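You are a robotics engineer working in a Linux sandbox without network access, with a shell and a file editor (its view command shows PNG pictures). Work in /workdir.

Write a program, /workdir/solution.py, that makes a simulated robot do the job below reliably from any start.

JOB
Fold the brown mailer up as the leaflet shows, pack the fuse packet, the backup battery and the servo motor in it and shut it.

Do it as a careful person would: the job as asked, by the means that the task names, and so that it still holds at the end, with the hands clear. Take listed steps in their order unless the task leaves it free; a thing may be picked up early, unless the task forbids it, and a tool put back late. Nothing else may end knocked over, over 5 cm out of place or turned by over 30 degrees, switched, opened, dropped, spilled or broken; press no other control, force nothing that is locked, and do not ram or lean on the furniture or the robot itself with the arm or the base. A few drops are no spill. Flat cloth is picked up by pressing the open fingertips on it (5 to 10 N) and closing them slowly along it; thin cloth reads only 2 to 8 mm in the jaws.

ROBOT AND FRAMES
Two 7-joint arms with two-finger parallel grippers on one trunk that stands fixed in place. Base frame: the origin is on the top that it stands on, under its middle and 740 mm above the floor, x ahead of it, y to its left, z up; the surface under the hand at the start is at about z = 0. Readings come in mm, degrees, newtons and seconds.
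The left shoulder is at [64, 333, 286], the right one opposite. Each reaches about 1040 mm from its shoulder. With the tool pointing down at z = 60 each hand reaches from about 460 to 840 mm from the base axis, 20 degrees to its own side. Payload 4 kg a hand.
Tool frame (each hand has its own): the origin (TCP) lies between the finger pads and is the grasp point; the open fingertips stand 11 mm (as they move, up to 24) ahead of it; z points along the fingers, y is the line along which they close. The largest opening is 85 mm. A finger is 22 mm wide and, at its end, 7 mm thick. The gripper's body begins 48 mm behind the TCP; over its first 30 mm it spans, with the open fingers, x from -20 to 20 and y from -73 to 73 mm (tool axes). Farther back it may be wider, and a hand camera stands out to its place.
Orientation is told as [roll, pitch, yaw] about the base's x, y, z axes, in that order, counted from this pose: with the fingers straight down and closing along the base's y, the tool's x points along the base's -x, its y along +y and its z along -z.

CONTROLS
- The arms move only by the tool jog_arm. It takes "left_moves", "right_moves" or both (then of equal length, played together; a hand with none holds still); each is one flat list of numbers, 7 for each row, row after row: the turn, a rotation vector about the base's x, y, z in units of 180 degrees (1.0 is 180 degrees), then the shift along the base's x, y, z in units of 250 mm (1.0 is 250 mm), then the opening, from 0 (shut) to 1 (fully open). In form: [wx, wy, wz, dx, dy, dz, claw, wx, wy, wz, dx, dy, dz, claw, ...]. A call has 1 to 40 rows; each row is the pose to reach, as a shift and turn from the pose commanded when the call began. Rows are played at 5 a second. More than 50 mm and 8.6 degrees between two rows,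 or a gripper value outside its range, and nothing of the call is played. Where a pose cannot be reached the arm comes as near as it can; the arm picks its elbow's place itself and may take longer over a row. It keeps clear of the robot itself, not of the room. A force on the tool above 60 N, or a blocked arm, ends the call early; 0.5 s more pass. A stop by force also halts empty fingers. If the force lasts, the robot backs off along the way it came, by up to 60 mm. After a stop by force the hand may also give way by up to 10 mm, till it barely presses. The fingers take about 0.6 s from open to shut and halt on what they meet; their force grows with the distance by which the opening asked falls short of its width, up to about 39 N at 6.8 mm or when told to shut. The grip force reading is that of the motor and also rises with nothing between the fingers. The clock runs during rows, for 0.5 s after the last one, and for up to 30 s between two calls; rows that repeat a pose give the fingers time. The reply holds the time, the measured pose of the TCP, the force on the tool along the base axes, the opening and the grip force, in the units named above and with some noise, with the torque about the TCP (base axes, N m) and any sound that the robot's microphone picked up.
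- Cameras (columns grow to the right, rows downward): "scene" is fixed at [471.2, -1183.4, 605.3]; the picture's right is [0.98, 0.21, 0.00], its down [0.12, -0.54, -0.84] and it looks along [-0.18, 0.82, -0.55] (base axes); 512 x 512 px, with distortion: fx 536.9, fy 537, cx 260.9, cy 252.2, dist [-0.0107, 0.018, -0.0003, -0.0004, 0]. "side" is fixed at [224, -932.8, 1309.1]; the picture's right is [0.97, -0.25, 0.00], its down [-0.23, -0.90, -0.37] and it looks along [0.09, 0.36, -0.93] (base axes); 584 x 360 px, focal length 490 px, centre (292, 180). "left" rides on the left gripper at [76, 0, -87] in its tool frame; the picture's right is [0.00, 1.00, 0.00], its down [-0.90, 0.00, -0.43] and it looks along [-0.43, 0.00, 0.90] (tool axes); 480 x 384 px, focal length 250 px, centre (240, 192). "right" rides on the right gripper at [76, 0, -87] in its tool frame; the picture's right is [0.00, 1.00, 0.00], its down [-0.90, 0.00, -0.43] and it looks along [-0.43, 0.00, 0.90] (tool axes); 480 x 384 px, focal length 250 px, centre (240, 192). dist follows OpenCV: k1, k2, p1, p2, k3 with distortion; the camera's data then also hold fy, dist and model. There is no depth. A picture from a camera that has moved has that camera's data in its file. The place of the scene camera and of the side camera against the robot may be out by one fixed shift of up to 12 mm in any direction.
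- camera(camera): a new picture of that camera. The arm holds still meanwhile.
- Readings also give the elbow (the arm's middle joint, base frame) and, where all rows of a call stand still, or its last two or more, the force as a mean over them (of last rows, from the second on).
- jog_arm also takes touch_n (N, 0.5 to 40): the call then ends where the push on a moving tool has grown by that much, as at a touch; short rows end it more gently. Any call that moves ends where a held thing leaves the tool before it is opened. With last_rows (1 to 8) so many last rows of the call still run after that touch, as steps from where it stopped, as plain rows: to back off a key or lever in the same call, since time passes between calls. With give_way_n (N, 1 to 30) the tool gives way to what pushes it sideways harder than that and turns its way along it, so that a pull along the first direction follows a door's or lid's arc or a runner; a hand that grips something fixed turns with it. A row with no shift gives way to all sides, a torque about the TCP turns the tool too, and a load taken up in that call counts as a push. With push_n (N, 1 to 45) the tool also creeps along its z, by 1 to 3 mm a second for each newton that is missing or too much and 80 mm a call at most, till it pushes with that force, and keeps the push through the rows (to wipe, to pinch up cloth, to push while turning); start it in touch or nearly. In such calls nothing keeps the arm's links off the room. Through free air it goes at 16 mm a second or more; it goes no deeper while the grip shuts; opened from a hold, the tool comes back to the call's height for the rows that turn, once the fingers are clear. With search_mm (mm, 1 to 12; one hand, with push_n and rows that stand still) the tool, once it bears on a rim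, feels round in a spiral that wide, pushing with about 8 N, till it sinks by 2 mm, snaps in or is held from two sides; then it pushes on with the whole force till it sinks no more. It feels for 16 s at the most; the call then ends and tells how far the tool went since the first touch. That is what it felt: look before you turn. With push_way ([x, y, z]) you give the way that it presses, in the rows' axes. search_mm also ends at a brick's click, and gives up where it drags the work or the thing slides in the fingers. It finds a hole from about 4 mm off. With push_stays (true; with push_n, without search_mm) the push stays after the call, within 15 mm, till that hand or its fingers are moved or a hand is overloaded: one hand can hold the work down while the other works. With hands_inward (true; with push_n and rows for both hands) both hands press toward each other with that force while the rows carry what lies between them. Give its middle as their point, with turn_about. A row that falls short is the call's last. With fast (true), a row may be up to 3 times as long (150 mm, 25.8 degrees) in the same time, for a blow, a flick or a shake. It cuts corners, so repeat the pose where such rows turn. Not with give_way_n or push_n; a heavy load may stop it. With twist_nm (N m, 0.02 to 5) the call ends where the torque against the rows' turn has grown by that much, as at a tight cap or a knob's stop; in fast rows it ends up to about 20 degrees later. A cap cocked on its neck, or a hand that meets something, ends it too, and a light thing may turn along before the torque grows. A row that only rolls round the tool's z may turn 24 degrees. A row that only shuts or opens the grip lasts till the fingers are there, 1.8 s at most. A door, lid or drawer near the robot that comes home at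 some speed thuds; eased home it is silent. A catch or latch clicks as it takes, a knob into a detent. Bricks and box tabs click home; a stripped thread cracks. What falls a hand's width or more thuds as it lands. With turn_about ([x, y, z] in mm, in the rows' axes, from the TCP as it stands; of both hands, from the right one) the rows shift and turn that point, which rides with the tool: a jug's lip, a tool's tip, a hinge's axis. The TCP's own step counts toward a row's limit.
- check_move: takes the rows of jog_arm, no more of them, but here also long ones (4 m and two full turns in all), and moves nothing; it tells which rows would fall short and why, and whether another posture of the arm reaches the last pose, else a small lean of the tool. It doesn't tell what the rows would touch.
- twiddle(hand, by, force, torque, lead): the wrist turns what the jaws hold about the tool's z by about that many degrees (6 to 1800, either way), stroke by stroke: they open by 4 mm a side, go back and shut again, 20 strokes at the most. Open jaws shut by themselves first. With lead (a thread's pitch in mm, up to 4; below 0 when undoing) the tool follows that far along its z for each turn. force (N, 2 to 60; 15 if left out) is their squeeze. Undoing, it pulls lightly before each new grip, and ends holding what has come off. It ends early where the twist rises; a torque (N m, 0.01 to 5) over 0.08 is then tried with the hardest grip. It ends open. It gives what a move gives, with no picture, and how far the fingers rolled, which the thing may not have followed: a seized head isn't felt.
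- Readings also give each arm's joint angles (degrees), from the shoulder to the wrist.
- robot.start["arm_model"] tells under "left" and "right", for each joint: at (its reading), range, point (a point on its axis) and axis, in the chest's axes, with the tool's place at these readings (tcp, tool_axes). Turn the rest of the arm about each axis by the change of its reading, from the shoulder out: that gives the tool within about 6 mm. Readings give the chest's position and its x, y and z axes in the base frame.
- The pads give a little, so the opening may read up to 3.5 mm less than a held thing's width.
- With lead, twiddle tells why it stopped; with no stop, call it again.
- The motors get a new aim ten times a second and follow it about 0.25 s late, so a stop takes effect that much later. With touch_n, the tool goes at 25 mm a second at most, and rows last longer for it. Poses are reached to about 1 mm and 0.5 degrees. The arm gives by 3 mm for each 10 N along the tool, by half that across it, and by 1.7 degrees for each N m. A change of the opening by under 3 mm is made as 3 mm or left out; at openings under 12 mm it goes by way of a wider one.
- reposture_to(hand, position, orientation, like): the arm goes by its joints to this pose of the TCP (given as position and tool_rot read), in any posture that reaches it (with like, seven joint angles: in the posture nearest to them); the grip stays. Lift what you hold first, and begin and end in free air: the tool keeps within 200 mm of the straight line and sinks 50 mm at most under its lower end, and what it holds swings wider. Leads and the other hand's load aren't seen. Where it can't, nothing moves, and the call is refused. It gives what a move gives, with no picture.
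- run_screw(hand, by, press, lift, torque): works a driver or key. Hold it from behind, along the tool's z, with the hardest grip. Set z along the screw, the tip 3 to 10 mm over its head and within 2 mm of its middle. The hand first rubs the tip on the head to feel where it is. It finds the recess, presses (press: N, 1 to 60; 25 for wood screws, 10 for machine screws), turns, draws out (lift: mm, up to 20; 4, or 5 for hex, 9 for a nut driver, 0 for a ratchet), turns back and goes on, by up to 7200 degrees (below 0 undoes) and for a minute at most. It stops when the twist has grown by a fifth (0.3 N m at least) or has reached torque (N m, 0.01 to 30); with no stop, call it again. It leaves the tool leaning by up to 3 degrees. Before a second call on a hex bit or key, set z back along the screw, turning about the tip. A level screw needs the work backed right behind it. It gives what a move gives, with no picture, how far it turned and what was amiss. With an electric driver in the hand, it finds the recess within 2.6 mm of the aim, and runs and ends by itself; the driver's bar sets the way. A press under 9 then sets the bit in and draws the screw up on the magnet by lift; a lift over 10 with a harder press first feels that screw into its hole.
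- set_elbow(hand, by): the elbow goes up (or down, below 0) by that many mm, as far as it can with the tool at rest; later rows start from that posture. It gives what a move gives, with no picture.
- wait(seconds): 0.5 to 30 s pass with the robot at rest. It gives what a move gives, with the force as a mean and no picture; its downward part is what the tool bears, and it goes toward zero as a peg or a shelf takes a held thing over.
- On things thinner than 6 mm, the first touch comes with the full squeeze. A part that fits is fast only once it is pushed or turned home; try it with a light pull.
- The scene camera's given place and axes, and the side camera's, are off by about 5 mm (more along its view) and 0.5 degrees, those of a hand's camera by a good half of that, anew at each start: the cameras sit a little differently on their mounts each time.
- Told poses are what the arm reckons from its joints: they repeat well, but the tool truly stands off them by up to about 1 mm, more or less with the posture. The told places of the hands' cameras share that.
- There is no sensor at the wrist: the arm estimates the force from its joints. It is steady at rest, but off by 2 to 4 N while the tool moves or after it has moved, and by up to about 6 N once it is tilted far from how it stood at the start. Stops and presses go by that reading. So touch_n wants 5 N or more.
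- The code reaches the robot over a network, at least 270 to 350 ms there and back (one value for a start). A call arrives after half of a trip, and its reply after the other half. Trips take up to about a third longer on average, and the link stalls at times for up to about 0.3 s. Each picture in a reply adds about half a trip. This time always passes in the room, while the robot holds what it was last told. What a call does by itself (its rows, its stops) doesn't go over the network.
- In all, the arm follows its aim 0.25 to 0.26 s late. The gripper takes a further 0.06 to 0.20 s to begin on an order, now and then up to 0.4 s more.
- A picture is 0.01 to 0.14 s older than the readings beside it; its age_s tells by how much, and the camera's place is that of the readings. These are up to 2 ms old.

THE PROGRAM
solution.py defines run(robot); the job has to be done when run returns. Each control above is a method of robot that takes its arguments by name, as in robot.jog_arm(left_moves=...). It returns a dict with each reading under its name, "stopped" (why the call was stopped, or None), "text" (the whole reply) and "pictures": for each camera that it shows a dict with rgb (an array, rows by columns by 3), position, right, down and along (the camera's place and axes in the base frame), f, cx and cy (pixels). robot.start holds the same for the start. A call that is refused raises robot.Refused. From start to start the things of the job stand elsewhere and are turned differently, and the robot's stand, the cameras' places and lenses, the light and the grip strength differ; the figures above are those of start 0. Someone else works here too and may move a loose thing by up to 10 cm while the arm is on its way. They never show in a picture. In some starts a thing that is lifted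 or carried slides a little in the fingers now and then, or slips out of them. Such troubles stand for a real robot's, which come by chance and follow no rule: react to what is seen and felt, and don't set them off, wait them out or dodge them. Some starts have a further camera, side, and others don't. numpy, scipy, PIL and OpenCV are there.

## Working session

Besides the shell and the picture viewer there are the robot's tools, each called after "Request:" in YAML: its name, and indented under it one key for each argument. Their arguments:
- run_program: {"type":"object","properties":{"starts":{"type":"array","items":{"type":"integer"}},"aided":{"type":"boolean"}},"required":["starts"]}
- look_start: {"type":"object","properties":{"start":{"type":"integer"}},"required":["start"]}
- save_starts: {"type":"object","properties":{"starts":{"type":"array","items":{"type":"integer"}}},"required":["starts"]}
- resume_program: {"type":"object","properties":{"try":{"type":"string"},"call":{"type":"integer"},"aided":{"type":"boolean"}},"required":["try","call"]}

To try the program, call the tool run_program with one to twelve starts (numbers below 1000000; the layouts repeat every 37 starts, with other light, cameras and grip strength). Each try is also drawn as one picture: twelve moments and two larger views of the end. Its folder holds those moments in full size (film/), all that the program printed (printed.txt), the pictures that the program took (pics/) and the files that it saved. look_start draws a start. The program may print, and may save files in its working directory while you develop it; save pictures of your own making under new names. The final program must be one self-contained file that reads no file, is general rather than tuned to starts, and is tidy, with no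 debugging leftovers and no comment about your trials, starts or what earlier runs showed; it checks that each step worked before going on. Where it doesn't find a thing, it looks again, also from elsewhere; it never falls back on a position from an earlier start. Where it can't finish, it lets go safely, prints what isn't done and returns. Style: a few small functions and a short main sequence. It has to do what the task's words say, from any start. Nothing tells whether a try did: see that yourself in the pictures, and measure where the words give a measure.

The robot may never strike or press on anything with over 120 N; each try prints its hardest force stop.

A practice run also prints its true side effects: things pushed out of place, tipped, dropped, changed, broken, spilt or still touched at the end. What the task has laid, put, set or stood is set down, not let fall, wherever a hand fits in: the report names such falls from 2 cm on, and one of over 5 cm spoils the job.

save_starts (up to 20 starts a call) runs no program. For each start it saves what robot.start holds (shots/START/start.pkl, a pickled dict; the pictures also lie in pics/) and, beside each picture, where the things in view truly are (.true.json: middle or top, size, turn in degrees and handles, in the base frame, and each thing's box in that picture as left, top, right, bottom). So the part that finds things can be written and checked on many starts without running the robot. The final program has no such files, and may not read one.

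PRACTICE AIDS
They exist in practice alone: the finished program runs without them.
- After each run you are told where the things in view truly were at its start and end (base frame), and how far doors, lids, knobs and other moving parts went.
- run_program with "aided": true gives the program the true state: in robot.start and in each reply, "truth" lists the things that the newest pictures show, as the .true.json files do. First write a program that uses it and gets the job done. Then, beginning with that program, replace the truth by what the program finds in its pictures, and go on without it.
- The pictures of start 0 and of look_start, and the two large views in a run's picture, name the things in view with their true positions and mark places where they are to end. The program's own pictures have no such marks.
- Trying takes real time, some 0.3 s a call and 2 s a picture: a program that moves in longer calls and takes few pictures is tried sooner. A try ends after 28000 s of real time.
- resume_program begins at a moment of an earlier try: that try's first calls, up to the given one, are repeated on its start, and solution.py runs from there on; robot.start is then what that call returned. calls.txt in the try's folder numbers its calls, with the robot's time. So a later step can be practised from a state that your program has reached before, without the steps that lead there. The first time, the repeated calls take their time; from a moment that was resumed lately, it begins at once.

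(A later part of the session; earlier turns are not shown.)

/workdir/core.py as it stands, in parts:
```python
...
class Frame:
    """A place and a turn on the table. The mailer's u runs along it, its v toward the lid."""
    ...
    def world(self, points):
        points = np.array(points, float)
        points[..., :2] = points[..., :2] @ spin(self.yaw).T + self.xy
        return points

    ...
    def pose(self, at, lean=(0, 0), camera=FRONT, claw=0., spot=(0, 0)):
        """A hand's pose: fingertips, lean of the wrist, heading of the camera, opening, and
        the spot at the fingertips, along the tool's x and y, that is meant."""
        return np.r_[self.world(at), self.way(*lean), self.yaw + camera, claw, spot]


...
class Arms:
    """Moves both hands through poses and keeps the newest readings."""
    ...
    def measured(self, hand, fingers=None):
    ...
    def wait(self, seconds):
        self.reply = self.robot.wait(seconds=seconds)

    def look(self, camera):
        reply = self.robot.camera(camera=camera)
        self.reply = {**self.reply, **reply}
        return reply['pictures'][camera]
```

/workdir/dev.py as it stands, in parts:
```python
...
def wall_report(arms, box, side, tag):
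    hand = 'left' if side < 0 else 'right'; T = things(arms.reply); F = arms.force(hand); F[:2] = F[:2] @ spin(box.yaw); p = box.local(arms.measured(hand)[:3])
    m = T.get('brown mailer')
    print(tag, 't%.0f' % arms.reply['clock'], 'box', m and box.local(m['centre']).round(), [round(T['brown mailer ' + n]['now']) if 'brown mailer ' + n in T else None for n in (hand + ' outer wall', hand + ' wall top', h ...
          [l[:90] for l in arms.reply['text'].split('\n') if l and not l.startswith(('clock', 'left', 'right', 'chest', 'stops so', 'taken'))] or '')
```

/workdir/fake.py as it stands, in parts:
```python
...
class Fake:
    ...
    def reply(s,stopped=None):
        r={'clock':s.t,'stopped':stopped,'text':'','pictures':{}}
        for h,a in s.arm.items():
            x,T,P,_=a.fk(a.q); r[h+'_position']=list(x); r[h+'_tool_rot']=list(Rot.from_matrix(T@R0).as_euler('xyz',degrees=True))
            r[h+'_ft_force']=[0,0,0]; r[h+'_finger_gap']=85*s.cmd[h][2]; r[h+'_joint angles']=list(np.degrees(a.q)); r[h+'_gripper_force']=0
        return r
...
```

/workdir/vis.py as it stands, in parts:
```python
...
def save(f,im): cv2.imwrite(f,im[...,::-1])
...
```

```bash
cd /workdir && ls && cat core.py
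```

```text
allfake.py
core.py
dev.py
e1.py
e2.py
e3.py
fake.py
geo.py
lib.py
mont.py
pics
res.py
runs
seq.py
seq1.py
seq2.py
shots
solution.py
start0
tab.py
tf2.init
tf2.py
tryfake.py
v
vis.py
import re

import numpy as np
import cv2
from scipy.optimize import least_squares
from scipy.spatial.transform import Rotation

BASES = {'left': np.array([60., 330.]), 'right': np.array([60., -330.])}
TOOL_DOWN = np.diag([-1., 1., -1.])
FRONT, BACK, RIGHTWARD = -90, 90, 0     # where a hand's camera stands out, in the mailer's frame


class Unfinished(Exception):
    """A step could not be done."""


def spin(degrees):
    c, s = np.cos(np.radians(degrees)), np.sin(np.radians(degrees))
    return np.array([[c, -s], [s, c]])


def wrap(degrees, span=360):
    return (degrees + span / 2) % span - span / 2


class Frame:
    """A place and a turn on the table. The mailer's u runs along it, its v toward the lid."""

    def __init__(self, x, y, yaw):
        self.xy, self.yaw = np.array([x, y], float), float(yaw)

    def world(self, points):
        points = np.array(points, float)
        points[..., :2] = points[..., :2] @ spin(self.yaw).T + self.xy
        return points

    def local(self, points):
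        points = np.array(points, float)
        points[..., :2] = (points[..., :2] - self.xy) @ spin(self.yaw)
        return points

    def way(self, u, v):
        return spin(self.yaw) @ [u, v]

    def pose(self, at, lean=(0, 0), camera=FRONT, claw=0., spot=(0, 0)):
        """A hand's pose: fingertips, lean of the wrist, heading of the camera, opening, and
        the spot at the fingertips, along the tool's x and y, that is meant."""
        return np.r_[self.world(at), self.way(*lean), self.yaw + camera, claw, spot]


def shifted(pose, way=(0, 0), up=0):
    return pose + np.r_[way, up, np.zeros(6)]


def raised(pose, by):
    return shifted(pose, up=by)


def with_claw(pose, claw):
    return np.r_[pose[:6], claw, pose[7:]]


def finger_reach(claw):
    return 24 - 13 * claw ** 2.2


def tool_of(pose):
    """The TCP's position and axes for a pose."""
    lean = Rotation.from_rotvec(np.radians([-pose[4], pose[3], 0]))
    axes = (lean * Rotation.from_euler('z', pose[5] - 180, degrees=True)).as_matrix() @ TOOL_DOWN
    return pose[:3] - axes @ [*pose[7:], finger_reach(pose[6])], axes


class Arms:
    """Moves both hands through poses and keeps the newest readings."""

    def __init__(self, robot):
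        self.robot, self.reply = robot, robot.start
        self.aim = {hand: self.measured(hand, [min(1., self.gap(hand) / 85), 0, 0]) for hand in BASES}

    def gap(self, hand):
        return self.reply[hand + '_finger_gap']

    def force(self, hand):
        return np.array(self.reply[hand + '_ft_force'])

    def measured(self, hand, fingers=None):
        claw, *spot = fingers or self.aim[hand][6:]
        turn = Rotation.from_euler('xyz', self.reply[hand + '_tool_rot'], degrees=True)
        axes = turn.as_matrix() @ TOOL_DOWN
        up = -axes[:, 2]
        lean = up[:2] / max(np.hypot(*up[:2]), 1e-9) * np.degrees(np.arccos(min(up[2], 1.)))
        upright = Rotation.from_rotvec(np.radians([lean[1], -lean[0], 0])).apply(axes[:, 0])
        tips = self.reply[hand + '_position'] + axes @ [*spot, finger_reach(claw)]
        heading = np.degrees(np.arctan2(upright[1], upright[0]))
        return self.unwound(hand, np.r_[tips, lean, heading, claw, spot])

    @staticmethod
    def unwound(hand, pose):
        """The same pose, counted so that the wrist never turns through its stop on the way there."""
        way = pose[:2] + 5 * pose[3:5] - BASES[hand]
        away = np.degrees(np.arctan2(way[1], way[0]))
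        return np.r_[pose[:5], away + wrap(pose[5] - away), pose[6:]]

    def rows(self, paths, step, turn):
        rows = {hand: [self.aim[hand]] for hand in paths}
        for i in range(max(map(len, paths.values()))):
            legs = {hand: (rows[hand][-1], self.unwound(hand, path[min(i, len(path) - 1)]))
                    for hand, path in paths.items()}
            count = 1
            for a, b in legs.values():
                swing = np.hypot(np.linalg.norm(b[3:5] - a[3:5]), b[5] - a[5]) * 1.1
                shift = np.linalg.norm(b[:3] - a[:3]) + np.linalg.norm(b[7:] - a[7:]) + .3 * swing
                count = max(count, int(np.ceil(shift / step)), int(np.ceil(swing / turn)))
            for hand, (a, b) in legs.items():
                rows[hand] += list(np.linspace(a, b, count + 1)[1:])
        return {hand: poses[1:] for hand, poses in rows.items()}

    def play(self, rows, **options):
        moves = {}
        for hand, poses in rows.items():
            place, axes = tool_of(self.aim[hand])
            moves[hand + '_moves'] = flat = []
            for pose in poses:
                p, a = tool_of(pose)
                row = np.r_[Rotation.from_matrix(a @ axes.T).as_rotvec() / np.pi, (p - place) / 250]
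                flat += [float(x) for x in row] + [float(np.clip(pose[6], 0, 1))]
            self.aim[hand] = pose
        self.reply = self.robot.jog_arm(**moves, **options)
        for hand in rows:
            if 'touch_n' in options:
                self.aim[hand] = np.r_[self.aim[hand][:2], self.measured(hand)[2], self.aim[hand][3:]]
            elif self.reply['stopped'] or 'push_n' in options:
                self.aim[hand] = self.measured(hand)
        return self.reply['stopped']

    def move(self, paths, step=40., turn=8., rest=0, **options):
        """Plays the hands' paths together. Tells why the move stopped, or None.
        Card that comes off the fingers, or a load that slips, doesn't end the move."""
        rows = {hand: poses + poses[-1:] * rest for hand, poses in self.rows(paths, step, turn).items()}
        while all(rows.values()):
            stopped = self.play({hand: poses[:40] for hand, poses in rows.items()}, **options)
            if stopped and 'left the tool' not in self.reply['text']:
                return stopped
            if stopped:
                row = int(re.search(r'stopped in row (\d+)', self.reply['text'])[1])
                rows = self.rows({hand: poses[row - 1:] for hand, poses in rows.items()}, step, turn)
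            else:
                rows = {hand: poses[40:] for hand, poses in rows.items()}
        return None

    def go(self, hand, *path, **options):
        return self.move({hand: path}, **options)

    def travel(self, paths, **options):
        """A move that ends in free air; what the arms then read is taken as their place."""
        stopped = self.move(paths, **options)
        for hand in paths:
            off = self.measured(hand) - self.aim[hand]
            if np.linalg.norm(off[:3]) > 1.5 or np.linalg.norm(off[3:6]) > 1:
                print('     resync', hand, off.round(1))
                self.aim[hand] = self.measured(hand)
        if stopped:
            raise Unfinished('a hand met something on its way')

    def touch(self, hand, depth=14):
        """Goes down until the fingertips, or what they hold, bear on something."""
        return bool(self.go(hand, raised(self.aim[hand], -depth), touch_n=6, step=3.5))

    def pin(self, hand, force=27, brace=(0, 0)):
        """Presses down on what is under the fingertips until this hand moves again.
        The arm's give is allowed for, so that the fingers drag only as hard as brace asks."""
        self.touch(hand)
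        along = tool_of(self.aim[hand])[1][:, 2]
        give = 1.2 * np.eye(3) - .6 * np.outer(along, along)
        aside = (give @ [*brace, -force])[:2]
        self.go(hand, shifted(self.aim[hand], aside, -force / 2), step=8, rest=5,
                push_n=force, push_stays=True, push_way=[0, 0, -1])
        self.aim[hand] = shifted(self.aim[hand], aside, -force)

    def unpin(self, hand, *path):
        self.travel({hand: [raised(self.measured(hand), 4), *path]}, step=25)

    def wait(self, seconds):
        self.reply = self.robot.wait(seconds=seconds)

    def look(self, camera):
        reply = self.robot.camera(camera=camera)
        self.reply = {**self.reply, **reply}
        return reply['pictures'][camera]
```

```bash
cd /workdir && cat dev.py seq.py seq2.py res.py
```

```text
np.set_printoptions(precision=1, suppress=True, linewidth=200)
def things(reply): return {x['name']: x for x in (reply.get('truth') or [])}
SEEN = {}
def true_box(arms, default=None):
    m = things(arms.reply).get('brown mailer')
    return Frame(*m['centre'][:2], m['yaw']) if m else default
SHORT = lambda n: ''.join(w[0] for w in n.split()).upper() if n.count(' ') > 1 else n.split()[0]
def report(arms, tag, hand=None, box=None):
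    T = things(arms.reply); m = T.get('brown mailer', {})
    s = '%s t%.0f %s %s' % (tag, arms.reply['clock'], [int(v) for v in m.get('centre', [])], m.get('yaw'))
    if m.get('tilt'): s += ' tilt %s' % m['tilt']
    s += ' ' + ' '.join('%s=%.0f' % (SHORT(n[13:]), x['now']) for n, x in sorted(T.items()) if n.startswith('brown mailer ') and abs(x.get('now', 0)) > 1.5)
    if hand:
        F = arms.force(hand); F[:2] = F[:2] @ spin(box.yaw)
        s += ' | %s %s F%s' % (hand[0], box.local(arms.measured(hand)[:3]).round(0).astype(int), F.round(0).astype(int))
        if arms.aim[hand][6] < .3 and arms.gap(hand) > .5: s += ' gap %s' % arms.gap(hand)
    extra = [l for l in arms.reply['text'].split('\n') if not l.startswith(('clock', 'left', 'right', 'chest', 'stopped in row', 'stops so', 'taken')) and l]
    print(s, *[e[:150] for e in extra])
class Logged:
    def __init__(s, r): s.r = r; s.start = r.start; s.Refused = r.Refused; s.n = 0; s.verbose = False
    def __getattr__(s, name):
        f = getattr(s.r, name)
        def call(**k):
            rep = f(**k); s.n += 1
            extra = [l for l in rep['text'].split('\n') if l and not l.startswith(('clock', 'left_', 'right_', 'chest', 'left ', 'right ', 'stops so far'))]
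            if s.verbose: print('   #%d %s' % (s.n, name), {a: b for a, b in k.items() if 'moves' not in a}, rep['text'].replace('\n', ' | '))
            elif (extra or rep['stopped']) and 'left the tool' not in rep['text'] and not ('touch_n' in k and rep['stopped']) and name != 'camera': print('   #%d %s' % (s.n, name), [e[:200] for e in extra])
            return rep
        return call
def wall_report(arms, box, side, tag):
    hand = 'left' if side < 0 else 'right'; T = things(arms.reply); F = arms.force(hand); F[:2] = F[:2] @ spin(box.yaw); p = box.local(arms.measured(hand)[:3])
    m = T.get('brown mailer')
    print(tag, 't%.0f' % arms.reply['clock'], 'box', m and box.local(m['centre']).round(), [round(T['brown mailer ' + n]['now']) if 'brown mailer ' + n in T else None for n in (hand + ' outer wall', hand + ' wall top', hand + ' inner wall', hand + ' front ear', 'front wall', 'back wall', 'lid')], 's,z', round(side * p[0] - 98), round(p[2]), 'F', F.round(), arms.gap(hand),
          [l[:90] for l in arms.reply['text'].split('\n') if l and not l.startswith(('clock', 'left', 'right', 'chest', 'stops so', 'taken'))] or '')
P1 = Frame(265, -449, -70)
P2 = Frame(385, -335, -55)
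def unit(v): return np.asarray(v, float) / np.linalg.norm(v)
def polar(r, degrees): return r * np.cos(np.radians(degrees)), r * np.sin(np.radians(degrees))
def room_lean(box, u, v):
    """A lean along the mailer that keeps the right wrist off its own base."""
    base = box.local(BASES['right'])
    return np.interp(np.hypot(u - base[0], v - base[1]), [200, 290], [20, 0]) * np.sign(u - base[0])
def raise_front(arms, box):
    w = unit(box.local(BASES['left'])); base = box.local(BASES['right']); inward = spin(box.yaw) @ [0, 1]
    u = max((-70, -35, 35, 70), key=lambda u: 3 * min(np.hypot(u - base[0], 126 + base[1]), 290) - u * w[0])
    side = room_lean(box, u, -126)
    L = box.pose((u + 45 * w[0], 35, 16), 35 * w, np.degrees(np.arctan2(w[1], w[0])) - 90)
    def at(s, z, lean=0): return box.pose((u, -57.5 - s, z), (side, -lean), FRONT, spot=(-11, 0))
    def go(tag, *path, **k): arms.go('right', *path, **k); report(arms, tag, 'right', box)
    arms.travel({'right': [raised(at(68, 7), 200), at(68, 7)], 'left': [shifted(L, 60 * unit(L[3:5]), 200), L]})
    arms.pin('left', brace=-7 * inward); arms.touch('right'); z0 = arms.aim['right'][2]
    push = dict(push_n=17, push_way=[*inward, 0])
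    go('edge', at(58, z0), step=3, rest=5, **push)
    p = arms.aim['right']
    box = Frame(*(box.xy + inward * (box.local(p[:3])[1] + 119.5)), box.yaw)
    go('lift', *[shifted(p, inward * (62 - s), z) for s, z in zip(*polar(62, np.arange(3, 46, 3)))], **push)
    arms.travel({'right': [shifted(arms.aim['right'], -25 * inward, -15), at(68, z0 + 4)]}, step=15)
    def arc(d):
        s, z = polar(np.interp(d, [15, 45, 70, 90], [57, 54, 50, 48]), d)
        return at(s + 1.5, np.interp(d, [15, 45, 70, 90], [4, 32, 43, 48]) if d < 90 else z + 2, np.interp(d, [45, 90], [0, 15]))
    go('over', *[arc(d) for d in (*range(15, 60, 5), *range(60, 141, 10), 143)])
    arms.wait(10); report(arms, 'dwell')
    go('free', arc(115), arc(90), at(25, 55, 15), at(25, 95, 5), step=20)
    arms.unpin('left', raised(L, 70), P1.pose((-280, 60, 150), (-30, 0), RIGHTWARD)); report(arms, 'left away')
    return box
def slide(arms, box, goal, at=(75, -57.5)):
    def grip(frame, z, claw): return frame.pose((*at, z), (room_lean(frame, *at), 0), RIGHTWARD, claw)
    arms.travel({'right': [grip(box, 95, .6), grip(box, 38, .6)]})
    arms.go('right', grip(box, 38, 0.)); report(arms, 'pinched', 'right', box)
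    n = int(abs(goal.yaw - box.yaw) // 6) + 1
    arms.go('right', *[grip(Frame(*(box.xy + (goal.xy - box.xy) * t), box.yaw + (goal.yaw - box.yaw) * t), 38, 0.) for t in np.linspace(0, 1, n + 1)[1:]], step=25)
    report(arms, 'slid', 'right', goal)
    arms.go('right', grip(goal, 38, .5)); arms.travel({'right': [grip(goal, 100, .5)]})
def raise_back(arms, box):
    L = box.pose((-140, 0, 20), (-35, 0), RIGHTWARD); near = box.pose((-250, 10, 70), (-35, 0), RIGHTWARD)
    def pad(s, z, lean): return box.pose((-40, 57.5 + s, z), (0, lean), RIGHTWARD, .6, (0, -25.5))
    def tip(s, z, lean): return box.pose((-20, 57.5 + s, z), (0, lean), RIGHTWARD, 0, (0, 6))
    def go(tag, *path, **k): arms.go('right', *path, **k); report(arms, tag, 'right', box)
    arms.travel({'left': [near, raised(L, 20), L], 'right': [pad(200, 120, 8), pad(236, 30, 8), pad(236, 9, 8)]})
    arms.pin('left', brace=box.way(0, 3)); arms.touch('right'); z0 = arms.aim['right'][2]; report(arms, 'touch', 'right', box)
    go('edge', pad(225, z0, 8), step=3, rest=1)
    def chord(d): s, z = polar(np.interp(d, [0, 10, 25], [225, 224, 219]), d); return pad(s, z + z0, 8)
    go('c25', *[chord(d) for d in (*np.arange(1, 11, 1.5), *np.arange(13, 26, 3))])
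    go('off', pad(222, 80, 12), pad(236, 50, 20), pad(234, z0 + 3, 25), step=20)
    def face(d):
        lean = np.interp(d, [60, 110], [25, 0]); s, z = polar(227, d); lap = min(18, (z - z0 - 3) / np.cos(np.radians(lean)))
        ds, dz = polar(lap, 90 - lean); return pad(s - ds, z - dz, lean)
    go('p20', *[face(d) for d in range(2, 21, 3)])
    go('p45', *[face(d) for d in range(25, 46, 5)])
    go('p75', *[face(d) for d in range(51, 76, 6)])
    go('p110', *[face(d) for d in range(82, 111, 7)]); arms.look('scene')
    go('off', face(100), face(90), pad(0, 260, 10), tip(150, 240, 25), tip(195, 170, 35), tip(175, 90, 40))
    go('b70', tip(120, 55, 40), tip(50, 46, 40), step=25); go('b90', tip(1.5, 46, 38), step=20, turn=6)
    go('over', *[tip(s + 1.5, z + 2, 30) for s, z in zip(*polar(46, np.array([100, 110, 120, 130, 140, 143])))]); arms.look('scene')
    arms.wait(10); report(arms, 'dwell')
    go('free', tip(-15, 46, 30), tip(10, 50, 35), tip(90, 90, 30), step=20)
    arms.unpin('left', raised(L, 20), near); arms.travel({'right': [tip(100, 180, 20), tip(100, 280, 0)]}); arms.look('scene'); report(arms, 'back done')
def run(robot):
    robot = Logged(robot); arms = Arms(robot); box = true_box(arms)
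    box = raise_front(arms, box)
    slide(arms, box, P1); arms.look('scene'); report(arms, 'at P1')
    raise_back(arms, true_box(arms, P1))
HAND = {1: 'right', -1: 'left'}
def hold_base(arms, box, side, u=25):
    hand = HAND[side]; spot = box.pose((side * u, 0, 14), (side * 20, 0))
    arms.travel({hand: [box.pose((side * (u + 45), 0, 130), (side * 20, 0)), spot]})
    arms.pin(hand); report(arms, 'pinned', hand, box)
def let_go_base(arms, box, side, u=25):
    arms.unpin(HAND[side], box.pose((side * (u + 35), 0, 100), (side * 20, 0)), box.pose((side * 190, -10, 130), (side * 30, 0)))
def fold_ears(arms, box, side, most=155):
    hand = HAND[side]
    for wall in (-1, 1):
        def at(u, v, z, out=35, inward=0): return box.pose((side * u, wall * v, z), (side * out, -wall * inward))
        def arc(d):
            c, s = polar(1, d); off = 1.5 + 11 * abs(c) + 6 * abs(s); r = np.interp(d, [30, 90], [43, 38])
            return at(95 + r * c + off * s, 59 - r * s + off * c, np.interp(d, [110, 145], [15, 10]),
                      np.interp(d, [45, 90], [45, 38]) if wall > 0 else 35, np.interp(d, [80, 150], [0, 20]))
        arms.travel({hand: [at(175, 0, 30, 37), at(175, 95, 25, 37), at(140, 90, 15, 45)] if wall > 0 else [at(140, 90, 100), at(138, 90, 15)]})
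        arms.go(hand, *[arc(d) for d in range(0, 91, 15)], step=20); report(arms, 'e90', hand, box)
        arms.go(hand, *[arc(d) for d in (*range(100, most, 10), most)], step=20, rest=10); report(arms, 'emax', hand, box)
        arms.travel({hand: [arc(135), arc(110), arc(85), at(150, 10, 30, 38)]}, step=20)
def roll_wall(arms, box, side, skip=False):
    hand = HAND[side]; inward = box.way(-side, 0)
    def go(tag, *path, **k): arms.go(hand, *path, **k); report(arms, tag, hand, box)
    def pad(s, z, lean=5): return box.pose((side * (98 + s), 0, z), (side * lean, 0), FRONT, .6, (0, -side * 25.5))
    def tip(s, z, lean): return box.pose((side * (98 + s), 0, z), (side * lean, 0), FRONT, 0, (0, side * 7))
    def jaws(inner, outer, z): return box.pose((side * (98 + (inner + outer) / 2), 0, z), claw=(outer - inner) / 85)
    def under(d, finger, lean): s, z = polar(130, d); return finger(s - 10, z - 15, lean)
    if not skip:
        arms.travel({hand: [pad(138, 50), pad(138, 9)]}); arms.touch(hand); z0 = arms.aim[hand][2]
        push = dict(push_n=8, push_way=[*inward, 0])
        go('edge', pad(128, z0), step=3, rest=4, **push)
        p = raised(arms.aim[hand], 11); q = raised(p, 6); q[3:5] = box.way(side * 35, 0)
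        go('lift', p, q, step=3, rest=2, **push)
        go('ramp', *[under(d, pad, 35) for d in (20, 30, 40)], step=15)
        go('ramp', *[under(d, pad, 35) for d in (50, 60)], step=15)
        arms.travel({hand: [under(45, pad, 35), under(30, pad, 35), pad(135, 95, 35), tip(150, 90, 38), tip(140, 38, 38)]}, step=25); report(arms, 'rest')
    go('up', *[under(d, tip, 38) for d in (25, 40, 55, 70)], tip(14, 108, 38), tip(3, 89, 35), step=15)
    go('b1', tip(-12, 89, 32), step=6)
    go('b2', tip(-27, 87, 20), step=6)
    go('b3', tip(-38, 76, 8), tip(-43, 69, 0), step=6)
    go('open', jaws(-38, 21, 70), step=8, rest=2); arms.look('scene')
    go('D', jaws(-38, 21, 57), jaws(-37, 4, 52), step=6)
    go('E', jaws(-32, 3, 33), step=8)
    go('F', jaws(-9, 2.5, 30), step=2.5)
    go('G', jaws(-3.3, -3.3, 30), rest=3); arms.look('scene')
def run(robot):
    robot = Logged(robot); arms = Arms(robot); box = Frame(385, -335, -54.5)
    fold_ears(arms, box, 1)
    let_go_base(arms, box, -1)
    arms.travel({'right': [box.pose((160, 0, 130), (25, 0))]})
    hold_base(arms, box, 1, 35)
    fold_ears(arms, box, -1); arms.look('scene'); box = true_box(arms, box)
    roll_wall(arms, box, -1)
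def run(robot):
    arms = Arms(robot); box = Frame(385, -336, -54); side = -1; hand = 'left'
    def go(tag, *path, **k): arms.go(hand, *path, **k); wall_report(arms, box, side, tag)
    def flat(s, z, lean=0, cam=-155): return box.pose((side * (98 + s), 0, z), (side * lean, 0), cam)
    def jaws(inner, outer, z): return box.pose((side * (98 + (inner + outer) / 2), 0, z), claw=(outer - inner) / 85)
    def hook(s, z, lean, gap): return box.pose((side * (98 + s), 0, z), (side * lean, 0), FRONT, gap / 85, (0, -side * gap / 2))
    arms.aim['left'] = arms.measured('left', [0, 0, 0])
    go('rot', flat(13, 78), step=4)
    go('a', flat(-3, 76), step=4)
    go('b', flat(-5, 67), step=4)
    go('c', flat(-10, 62), step=3)
    go('d', flat(-15, 58), step=3)
    go('e', flat(-19, 54), step=3, rest=25)
    go('f', flat(-7, 68), flat(7, 76, 10), flat(37, 72, 25), flat(85, 55, 35, -120), hook(100, 30, 35, 30), step=12)
    go('g', hook(68, 44, 35, 30), hook(45, 53, 35, 30), hook(25, 55, 35, 30), hook(4, 52, 35, 30), step=10)
    go('D', hook(3, 50, 0, 42), step=6, turn=4)
    go('E', jaws(-30, 3, 33), step=8)
    go('F', jaws(-9, 2.5, 30), step=2.5)
    go('G', jaws(-3.3, -3.3, 30), rest=3)
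    go('o', jaws(-25, 12, 30), rest=3)
```

```bash
cd /workdir; ls runs | tail -12; ls runs/036*; cat runs/036*/printed.txt; cat runs/036*/calls.txt | tail -20; ls v | tail -40
```

```text
025_start33
026_start33
027_start33
028_start33
029_start33
030_start33
031_start33
032_start33
033_start33
034_start33
035_start33
036_start33
calls.txt
film
film.png
printed.txt
solution.py
rot t231 box [0. 0. 2.] [76, 10, 66, 88, None, None, None] s,z 13 78 F [-1.  2.  1.] 0.0 
a t233 box [0. 0. 2.] [88, 10, 67, 89, None, None, None] s,z -3 76 F [-3.  1.  1.] 0.0 
b t234 box [0. 0. 2.] [90, 13, 76, 90, None, None, None] s,z -7 72 F [-2.  1.  7.] 0.0 
c t236 box [0. 0. 2.] [90, 39, 62, 90, None, None, None] s,z -11 70 F [-5.  2. 13.] 0.0 
d t237 box [0. 0. 2.] [90, 89, 44, 90, None, None, None] s,z -14 66 F [-7.  3. 13.] 0.0 
e t244 box [0. 0. 2.] [89, 92, 62, 89, None, None, None] s,z -21 57 F [2. 1. 6.] 0.0 
f t248 box [-4.  2.  4.] [48, 52, 44, 87, None, None, None] s,z 100 28 F [-1.  1.  0.] 29.7 
g t252 box [-4.  2.  2.] [90, 66, 43, 90, None, None, None] s,z 7 52 F [-8.  2.  3.] 32.4 
D t255 box [-4.  2.  2.] [90, 67, 53, 90, None, None, None] s,z 5 50 F [-4.  2.  3.] 42.3 
E t258 box [-4.  2.  2.] [90, 79, 64, 90, None, None, None] s,z -12 33 F [-5.  0.  3.] 33.6 
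F t261 box [-4.  2.  2.] [90, 80, 88, 90, None, None, None] s,z -3 33 F [-3. -0.  4.] 16.8 
G t263 box [-4.  2.  2.] [90, 75, 95, 90, None, None, None] s,z -3 33 F [-4.  1.  5.] 15.3 
o t264 box [-4.  2.  2.] [88, 72, 77, 89, None, None, None] s,z -7 30 F [0. 1. 1.] 36.9 
80 216.9 s jog_arm
81 219.7 s jog_arm
82 220.3 s camera
83 224.7 s jog_arm
84 226.4 s jog_arm
85 228.1 s jog_arm
86 230.8 s jog_arm
87 232.8 s jog_arm
88 234.3 s jog_arm
89 235.7 s jog_arm
90 237.3 s jog_arm
91 243.6 s jog_arm
92 248.1 s jog_arm
93 251.7 s jog_arm
94 254.6 s jog_arm
95 257.2 s jog_arm
96 258.3 s jog_arm
97 260.7 s jog_arm
98 262.6 s jog_arm
99 264.3 s jog_arm
a.png
b.png
f.png
m.png
```

View /workdir/start0/pics/000_scene.png

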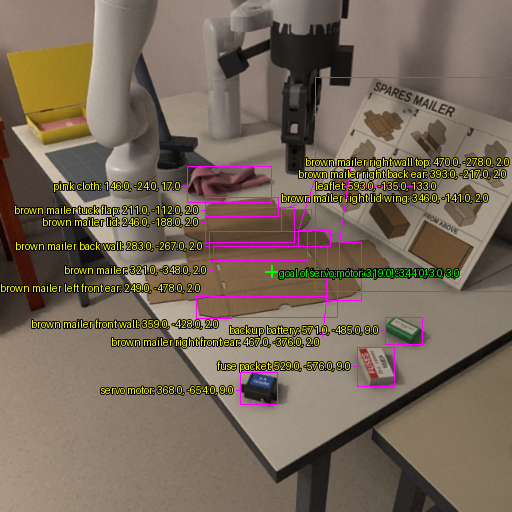

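```bash
cd /workdir && cat > res.py <<'EOF'
def run(robot):
    arms = Arms(robot); box = Frame(385, -336, -54); side = -1; hand = 'left'
    box = Frame(*box.world([-4, 2]), -54)
    def go(tag, *path, **k): arms.go(hand, *path, **k); wall_report(arms, box, side, tag)
    def jaws(inner, outer, z): return box.pose((side * (98 + (inner + outer) / 2), 0, z), claw=(outer - inner) / 85)
    arms.aim['left'] = arms.measured('left', [33 / 85, 0, 0])
    go('F', jaws(-19, 2, 32), step=3)
    go('F2', jaws(-28, 2, 11), step=4)
    go('F3', jaws(-16, 2, 11), step=3)
    go('G', jaws(-3.3, -3.3, 11), rest=5)
    go('o', jaws(-25, 12, 11), rest=3)
    go('up', jaws(-25, 12, 100), rest=3)
    arms.look('left'); arms.look('scene')
EOF
cat core.py dev.py seq.py seq2.py res.py > solution.py
```

```text
(no output)
```

Request:
resume_program:
  try: "runs/036_start33"
  call: 96
  aided: true

```text
start 33: the program ran to its end; ended at 272 s after 9 calls; force stops 0; side effects: spares mailer right front ear is still touched; spares mailer right dust is still touched; spares mailer right back ear is still touched; picture: runs/037_start33/film.png
truly, at the start (base frame, mm): brown mailer middle [318.0, -444.0, 2.0], turned -69.0 degrees; fuse packet middle [503.0, -657.0, 9.0], turned -113.0 degrees; brown mailer inside top [322.0, -442.0, 3.0], turned -69.0 degrees; backup battery middle [641.0, -555.0, 9.0], turned -105.0 degrees; servo motor middle [449.0, -722.0, 9.0], turned 118.0 degrees; leaflet middle [607.0, -165.0, 133.0], turned -42.0 degrees; brown mailer right back ear middle [443.0, -526.0, 2.0], turned to 0.0 degrees (shut 90.0, open 0.0); brown mailer right lid wing middle [523.0, -485.0, 2.0], turned to 0.0 degrees (shut 90.0, open 0.0);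 brown mailer right outer wall middle [364.0, -565.0, 2.0], turned to -0.0 degrees (shut 90.0, open 0.0); brown mailer back wall middle [402.0, -412.0, 2.0], turned to -0.0 degrees (shut 90.0, open 0.0); brown mailer right wall top middle [376.0, -598.0, 2.0], turned to 0.0 degrees (shut 90.0, open 0.0); brown mailer lid middle [484.0, -382.0, 2.0], turned to -0.0 degrees (shut 90.0, open 0.0); brown mailer right inner wall middle [388.0, -630.0, 2.0], turned to 0.0 degrees (shut 90.0, open 0.0); brown mailer right front ear middle [278.0, -587.0, 2.0], turned to -0.0 degrees (shut 90.0, open 0.0); brown mailer tuck flap middle [562.0, -352.0, 2.0], turned to -0.0 degrees (shut 90.0, open 0.0); brown mailer front wall middle [235.0, -475.0, 2.0], turned to 0.0 degrees (shut 90.0, open 0.0)
truly, at the end (base frame, mm): brown mailer middle [385.0, -331.0, 3.0], turned -55.0 degrees; fuse packet middle [503.0, -657.0, 9.0], turned -113.0 degrees; brown mailer inside top [388.0, -329.0, 4.0], turned -55.0 degrees; backup battery middle [641.0, -555.0, 9.0], turned -105.0 degrees; servo motor middle [449.0, -722.0, 9.0], turned 118.0 degrees; brown mailer right back ear middle [471.0, -397.0, 31.0], turned to 70.0 degrees (shut 90.0, open 0.0); brown mailer right front ear middle [417.0, -436.0, 31.0], turned to 68.7 degrees (shut 90.0, open 0.0); brown mailer left wall top middle [330.0, -254.0, 67.0], turned to 76.6 degrees (shut 90.0, open 0.0); brown mailer right outer wall middle [459.0, -437.0, 2.0], turned to 0.9 degrees (shut 90.0, open 0.0); brown mailer left lid wing middle [374.0, -205.0, 123.0], turned to 0.1 degrees (shut 90.0, open 0.0); brown mailer right wall top middle [479.0, -466.0, 2.0], turned to 0.4 degrees (shut 90.0, open 0.0); brown mailer left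 inner wall middle [332.0, -256.0, 37.0], turned to 102.6 degrees (shut 90.0, open 0.0); brown mailer left outer wall middle [328.0, -251.0, 35.0], turned to 89.7 degrees (shut 90.0, open 0.0); brown mailer right lid wing middle [503.0, -384.0, 120.0], turned to -4.7 degrees (shut 90.0, open 0.0); brown mailer left front ear middle [304.0, -271.0, 33.0], turned to 89.5 degrees (shut 90.0, open 0.0); brown mailer left back ear middle [356.0, -235.0, 33.0], turned to 89.5 degrees (shut 90.0, open 0.0)
truly, parts that move: brown mailer right back ear turns from 90 (shut) to 0 (open) degrees: 0 at the start, 0 to 78.5 on the way, 70 at the end; brown mailer right lid wing turns from 90 (shut) to 0 (open) degrees: 0 at the start, -4.7 to 0 on the way, -4.7 at the end; brown mailer right outer wall turns from 90 (shut) to 0 (open) degrees: -0 at the start, -0 to 2 on the way, 0.9 at the end; brown mailer back wall turns from 90 (shut) to 0 (open) degrees: -0 at the start, -0 to -0 on the way, -0 at the end; brown mailer right wall top turns from 90 (shut) to 0 (open) degrees: 0 at the start, 0 to 0.4 on the way, 0.4 at the end; brown mailer lid turns from 90 (shut) to 0 (open) degrees: -0 at the start, -0 to -0 on the way, -0 at the end; brown mailer right inner wall turns from 90 (shut) to 0 (open) degrees: 0 at the start, 0 to 0 on the way, -0 at the end; brown mailer right front ear turns from 90 (shut) to 0 (open) degrees: -0 at the start, -0 to 77.7 on the way, 68.7 at the end
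F t261 box [ 0. -0.  2.] [90, 86, 74, 90, None, None, None] s,z -9 33 F [-0. -2.  3.] 20.7 
F2 t264 box [-0.  1.  2.] [89, 88, 71, 90, 91, None, None] s,z -13 11 F [-1.  2.  4.] 30.3 
F3 t265 box [-0.  1.  2.] [89, 80, 89, 90, 91, None, None] s,z -8 11 F [1. 1. 1.] 20.4 
G t267 box [-1.  0.  2.] [90, 72, 108, 90, None, None, None] s,z -3 11 F [-2.  3.  3.] 9.6 
o t269 box [-1.  0.  2.] [90, 76, 103, 90, None, None, None] s,z -7 10 F [-1.  1. -1.] 37.2 
up t271 box [-1.  0.  2.] [90, 76, 103, 90, None, None, None] s,z -7 99 F [-1.  2. -0.] 37.2
```

```bash
cd /workdir && ls runs/037_start33/ runs/037_start33/pics runs/037_start33/film; cat runs/037_start33/calls.txt | tail -10; cat vis.py mont.py
```

```text
runs/037_start33/:
calls.txt
film
film.png
pics
printed.txt
solution.py

runs/037_start33/film:
00_226s.png
01_226s.png
02_244s.png
03_244s.png
04_257s.png
05_257s.png
06_271s.png
07_271s.png
08_272s.png
09_272s.png
10_272s.png
11_272s.png

runs/037_start33/pics:
144_left.json
144_left.png
145_scene.json
145_scene.png
96 258.3 s jog_arm
97 260.3 s jog_arm
98 261.4 s jog_arm
99 263.6 s jog_arm
100 264.9 s jog_arm
101 267.0 s jog_arm
102 268.7 s jog_arm
103 270.8 s jog_arm
104 271.2 s camera
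105 271.7 s camera
import numpy as np, cv2, pickle, json
def project(pic,P):
    d=np.asarray(P,float)-np.asarray(pic['position'])
    z=d@np.asarray(pic['along']); x=d@np.asarray(pic['right'])/z; y=d@np.asarray(pic['down'])/z
    if 'dist' in pic:
        k1,k2,p1,p2,k3=pic['dist']; r2=x*x+y*y; s=1+k1*r2+k2*r2**2+k3*r2**3
        x,y=x*s+2*p1*x*y+p2*(r2+2*x*x), y*s+p1*(r2+2*y*y)+2*p2*x*y
    u=pic['cx']+pic['f']*x; v=pic['cy']+pic.get('fy',pic['f'])*y
    return np.where(z>1,u,-1e4),np.where(z>1,v,-1e4)
def ortho(pic,c,yaw,ur,vr,res,z=0,off=-0.5):
    us=np.arange(ur[0],ur[1],res); vs=np.arange(vr[1],vr[0],-res)
    U,V=np.meshgrid(us,vs); a=np.radians(yaw)
    P=np.stack([c[0]+U*np.cos(a)-V*np.sin(a),c[1]+U*np.sin(a)+V*np.cos(a),np.full_like(U,z,dtype=float)],-1)
    u,v=project(pic,P)
    return cv2.remap(pic['rgb'],(u+off).astype('f4'),(v+off).astype('f4'),cv2.INTER_CUBIC)
def grid(im,ur,vr,res,step):
    im=im.copy(); o=im.copy()
    for u in range(int(np.ceil(ur[0]/step))*step,ur[1],step):
        x=int(round((u-ur[0])/res)); cv2.line(o,(x,0),(x,im.shape[0]),(0,255,255),1); cv2.putText(im,str(u),(x+2,12),0,.4,(255,255,0))
    for v in range(int(np.ceil(vr[0]/step))*step,vr[1],step):
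        y=int(round((vr[1]-v)/res)); cv2.line(o,(0,y),(im.shape[1],y),(0,255,255),1); cv2.putText(im,str(v),(2,y-2),0,.4,(255,255,0))
    return cv2.addWeighted(im,.75,o,.25,0)
def save(f,im): cv2.imwrite(f,im[...,::-1])
def loadpic(base):
    p=json.load(open(base+'.json')); p['rgb']=cv2.imread(base+'.png')[...,::-1].copy(); return p
import sys, numpy as np
from PIL import Image, ImageDraw
def montage(files, out, cols=3, scale=1.0, crop=None, labels=None):
    ims=[]
    for i,f in enumerate(files):
        im=Image.open(f).convert('RGB') if isinstance(f,str) else Image.fromarray(f)
        if crop: im=im.crop(crop)
        im=im.resize((int(im.width*scale),int(im.height*scale)),Image.LANCZOS)
        d=ImageDraw.Draw(im); d.text((3,3),labels[i] if labels else (f[-32:] if isinstance(f,str) else str(i)),fill=(255,255,0))
        ims.append(im)
    w=max(i.width for i in ims);h=max(i.height for i in ims)
    rows=(len(ims)+cols-1)//cols
    M=Image.new('RGB',(w*cols,h*rows))
    for k,im in enumerate(ims): M.paste(im,((k%cols)*w,(k//cols)*h))
    M.save(out)
if __name__=='__main__':
    out=sys.argv[1]; cols=int(sys.argv[2]); scale=float(sys.argv[3])
    montage(sys.argv[4:],out,cols,scale)
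```

```bash
cd /workdir && python3 -c "
from mont import *
a=Image.open('runs/037_start33/pics/144_left.png').resize((720,576),Image.LANCZOS)
b=Image.open('runs/037_start33/pics/145_scene.png').crop((150,120,430,400)).resize((576,576),Image.LANCZOS)
M=Image.new('RGB',(1296,576)); M.paste(a,(0,0)); M.paste(b,(720,0)); M.save('v/a.png')"
```

```text
(no output)
```

View /workdir/v/a.png

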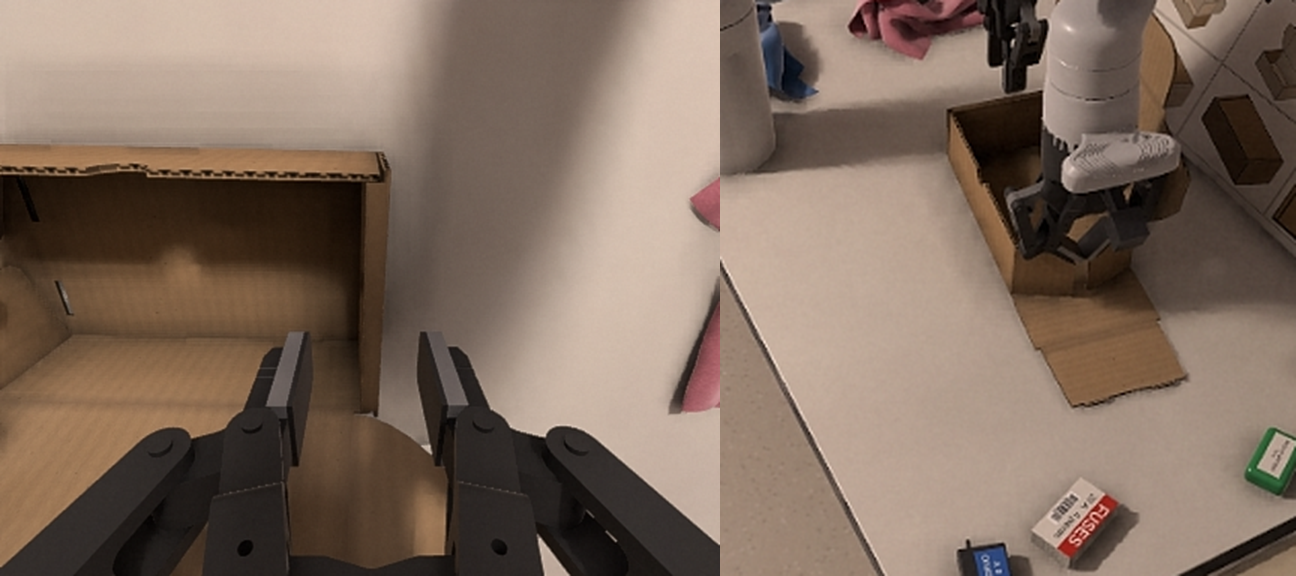

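```bash
cd /workdir && cat > res.py <<'EOF'
def run(robot):
    arms = Arms(robot); box = Frame(385, -336, -54); side = -1; hand = 'left'
    box = Frame(*box.world([-4, 2]), -54)
    def go(tag, *path, **k): arms.go(hand, *path, **k); wall_report(arms, box, side, tag)
    def jaws(inner, outer, z): return box.pose((side * (98 + (inner + outer) / 2), 0, z), claw=(outer - inner) / 85)
    arms.aim['left'] = arms.measured('left', [37 / 85, 0, 0])
    go('c', jaws(-3.5, -3.5, 80), rest=2)
    go('p', jaws(-3.5, -3.5, 66), step=2)
    go('p', jaws(-3.5, -3.5, 62), step=2)
    go('p', jaws(-3.5, -3.5, 58), step=2, rest=4)
    print(arms.reply['text']); print([k for k in arms.reply if not k.startswith(('left', 'right'))])
    go('up', jaws(-3.5, -3.5, 80), rest=3)
    arms.wait(5); wall_report(arms, box, side, 'w')
EOF
cat core.py dev.py seq.py seq2.py res.py > solution.py
```

```text
(no output)
```

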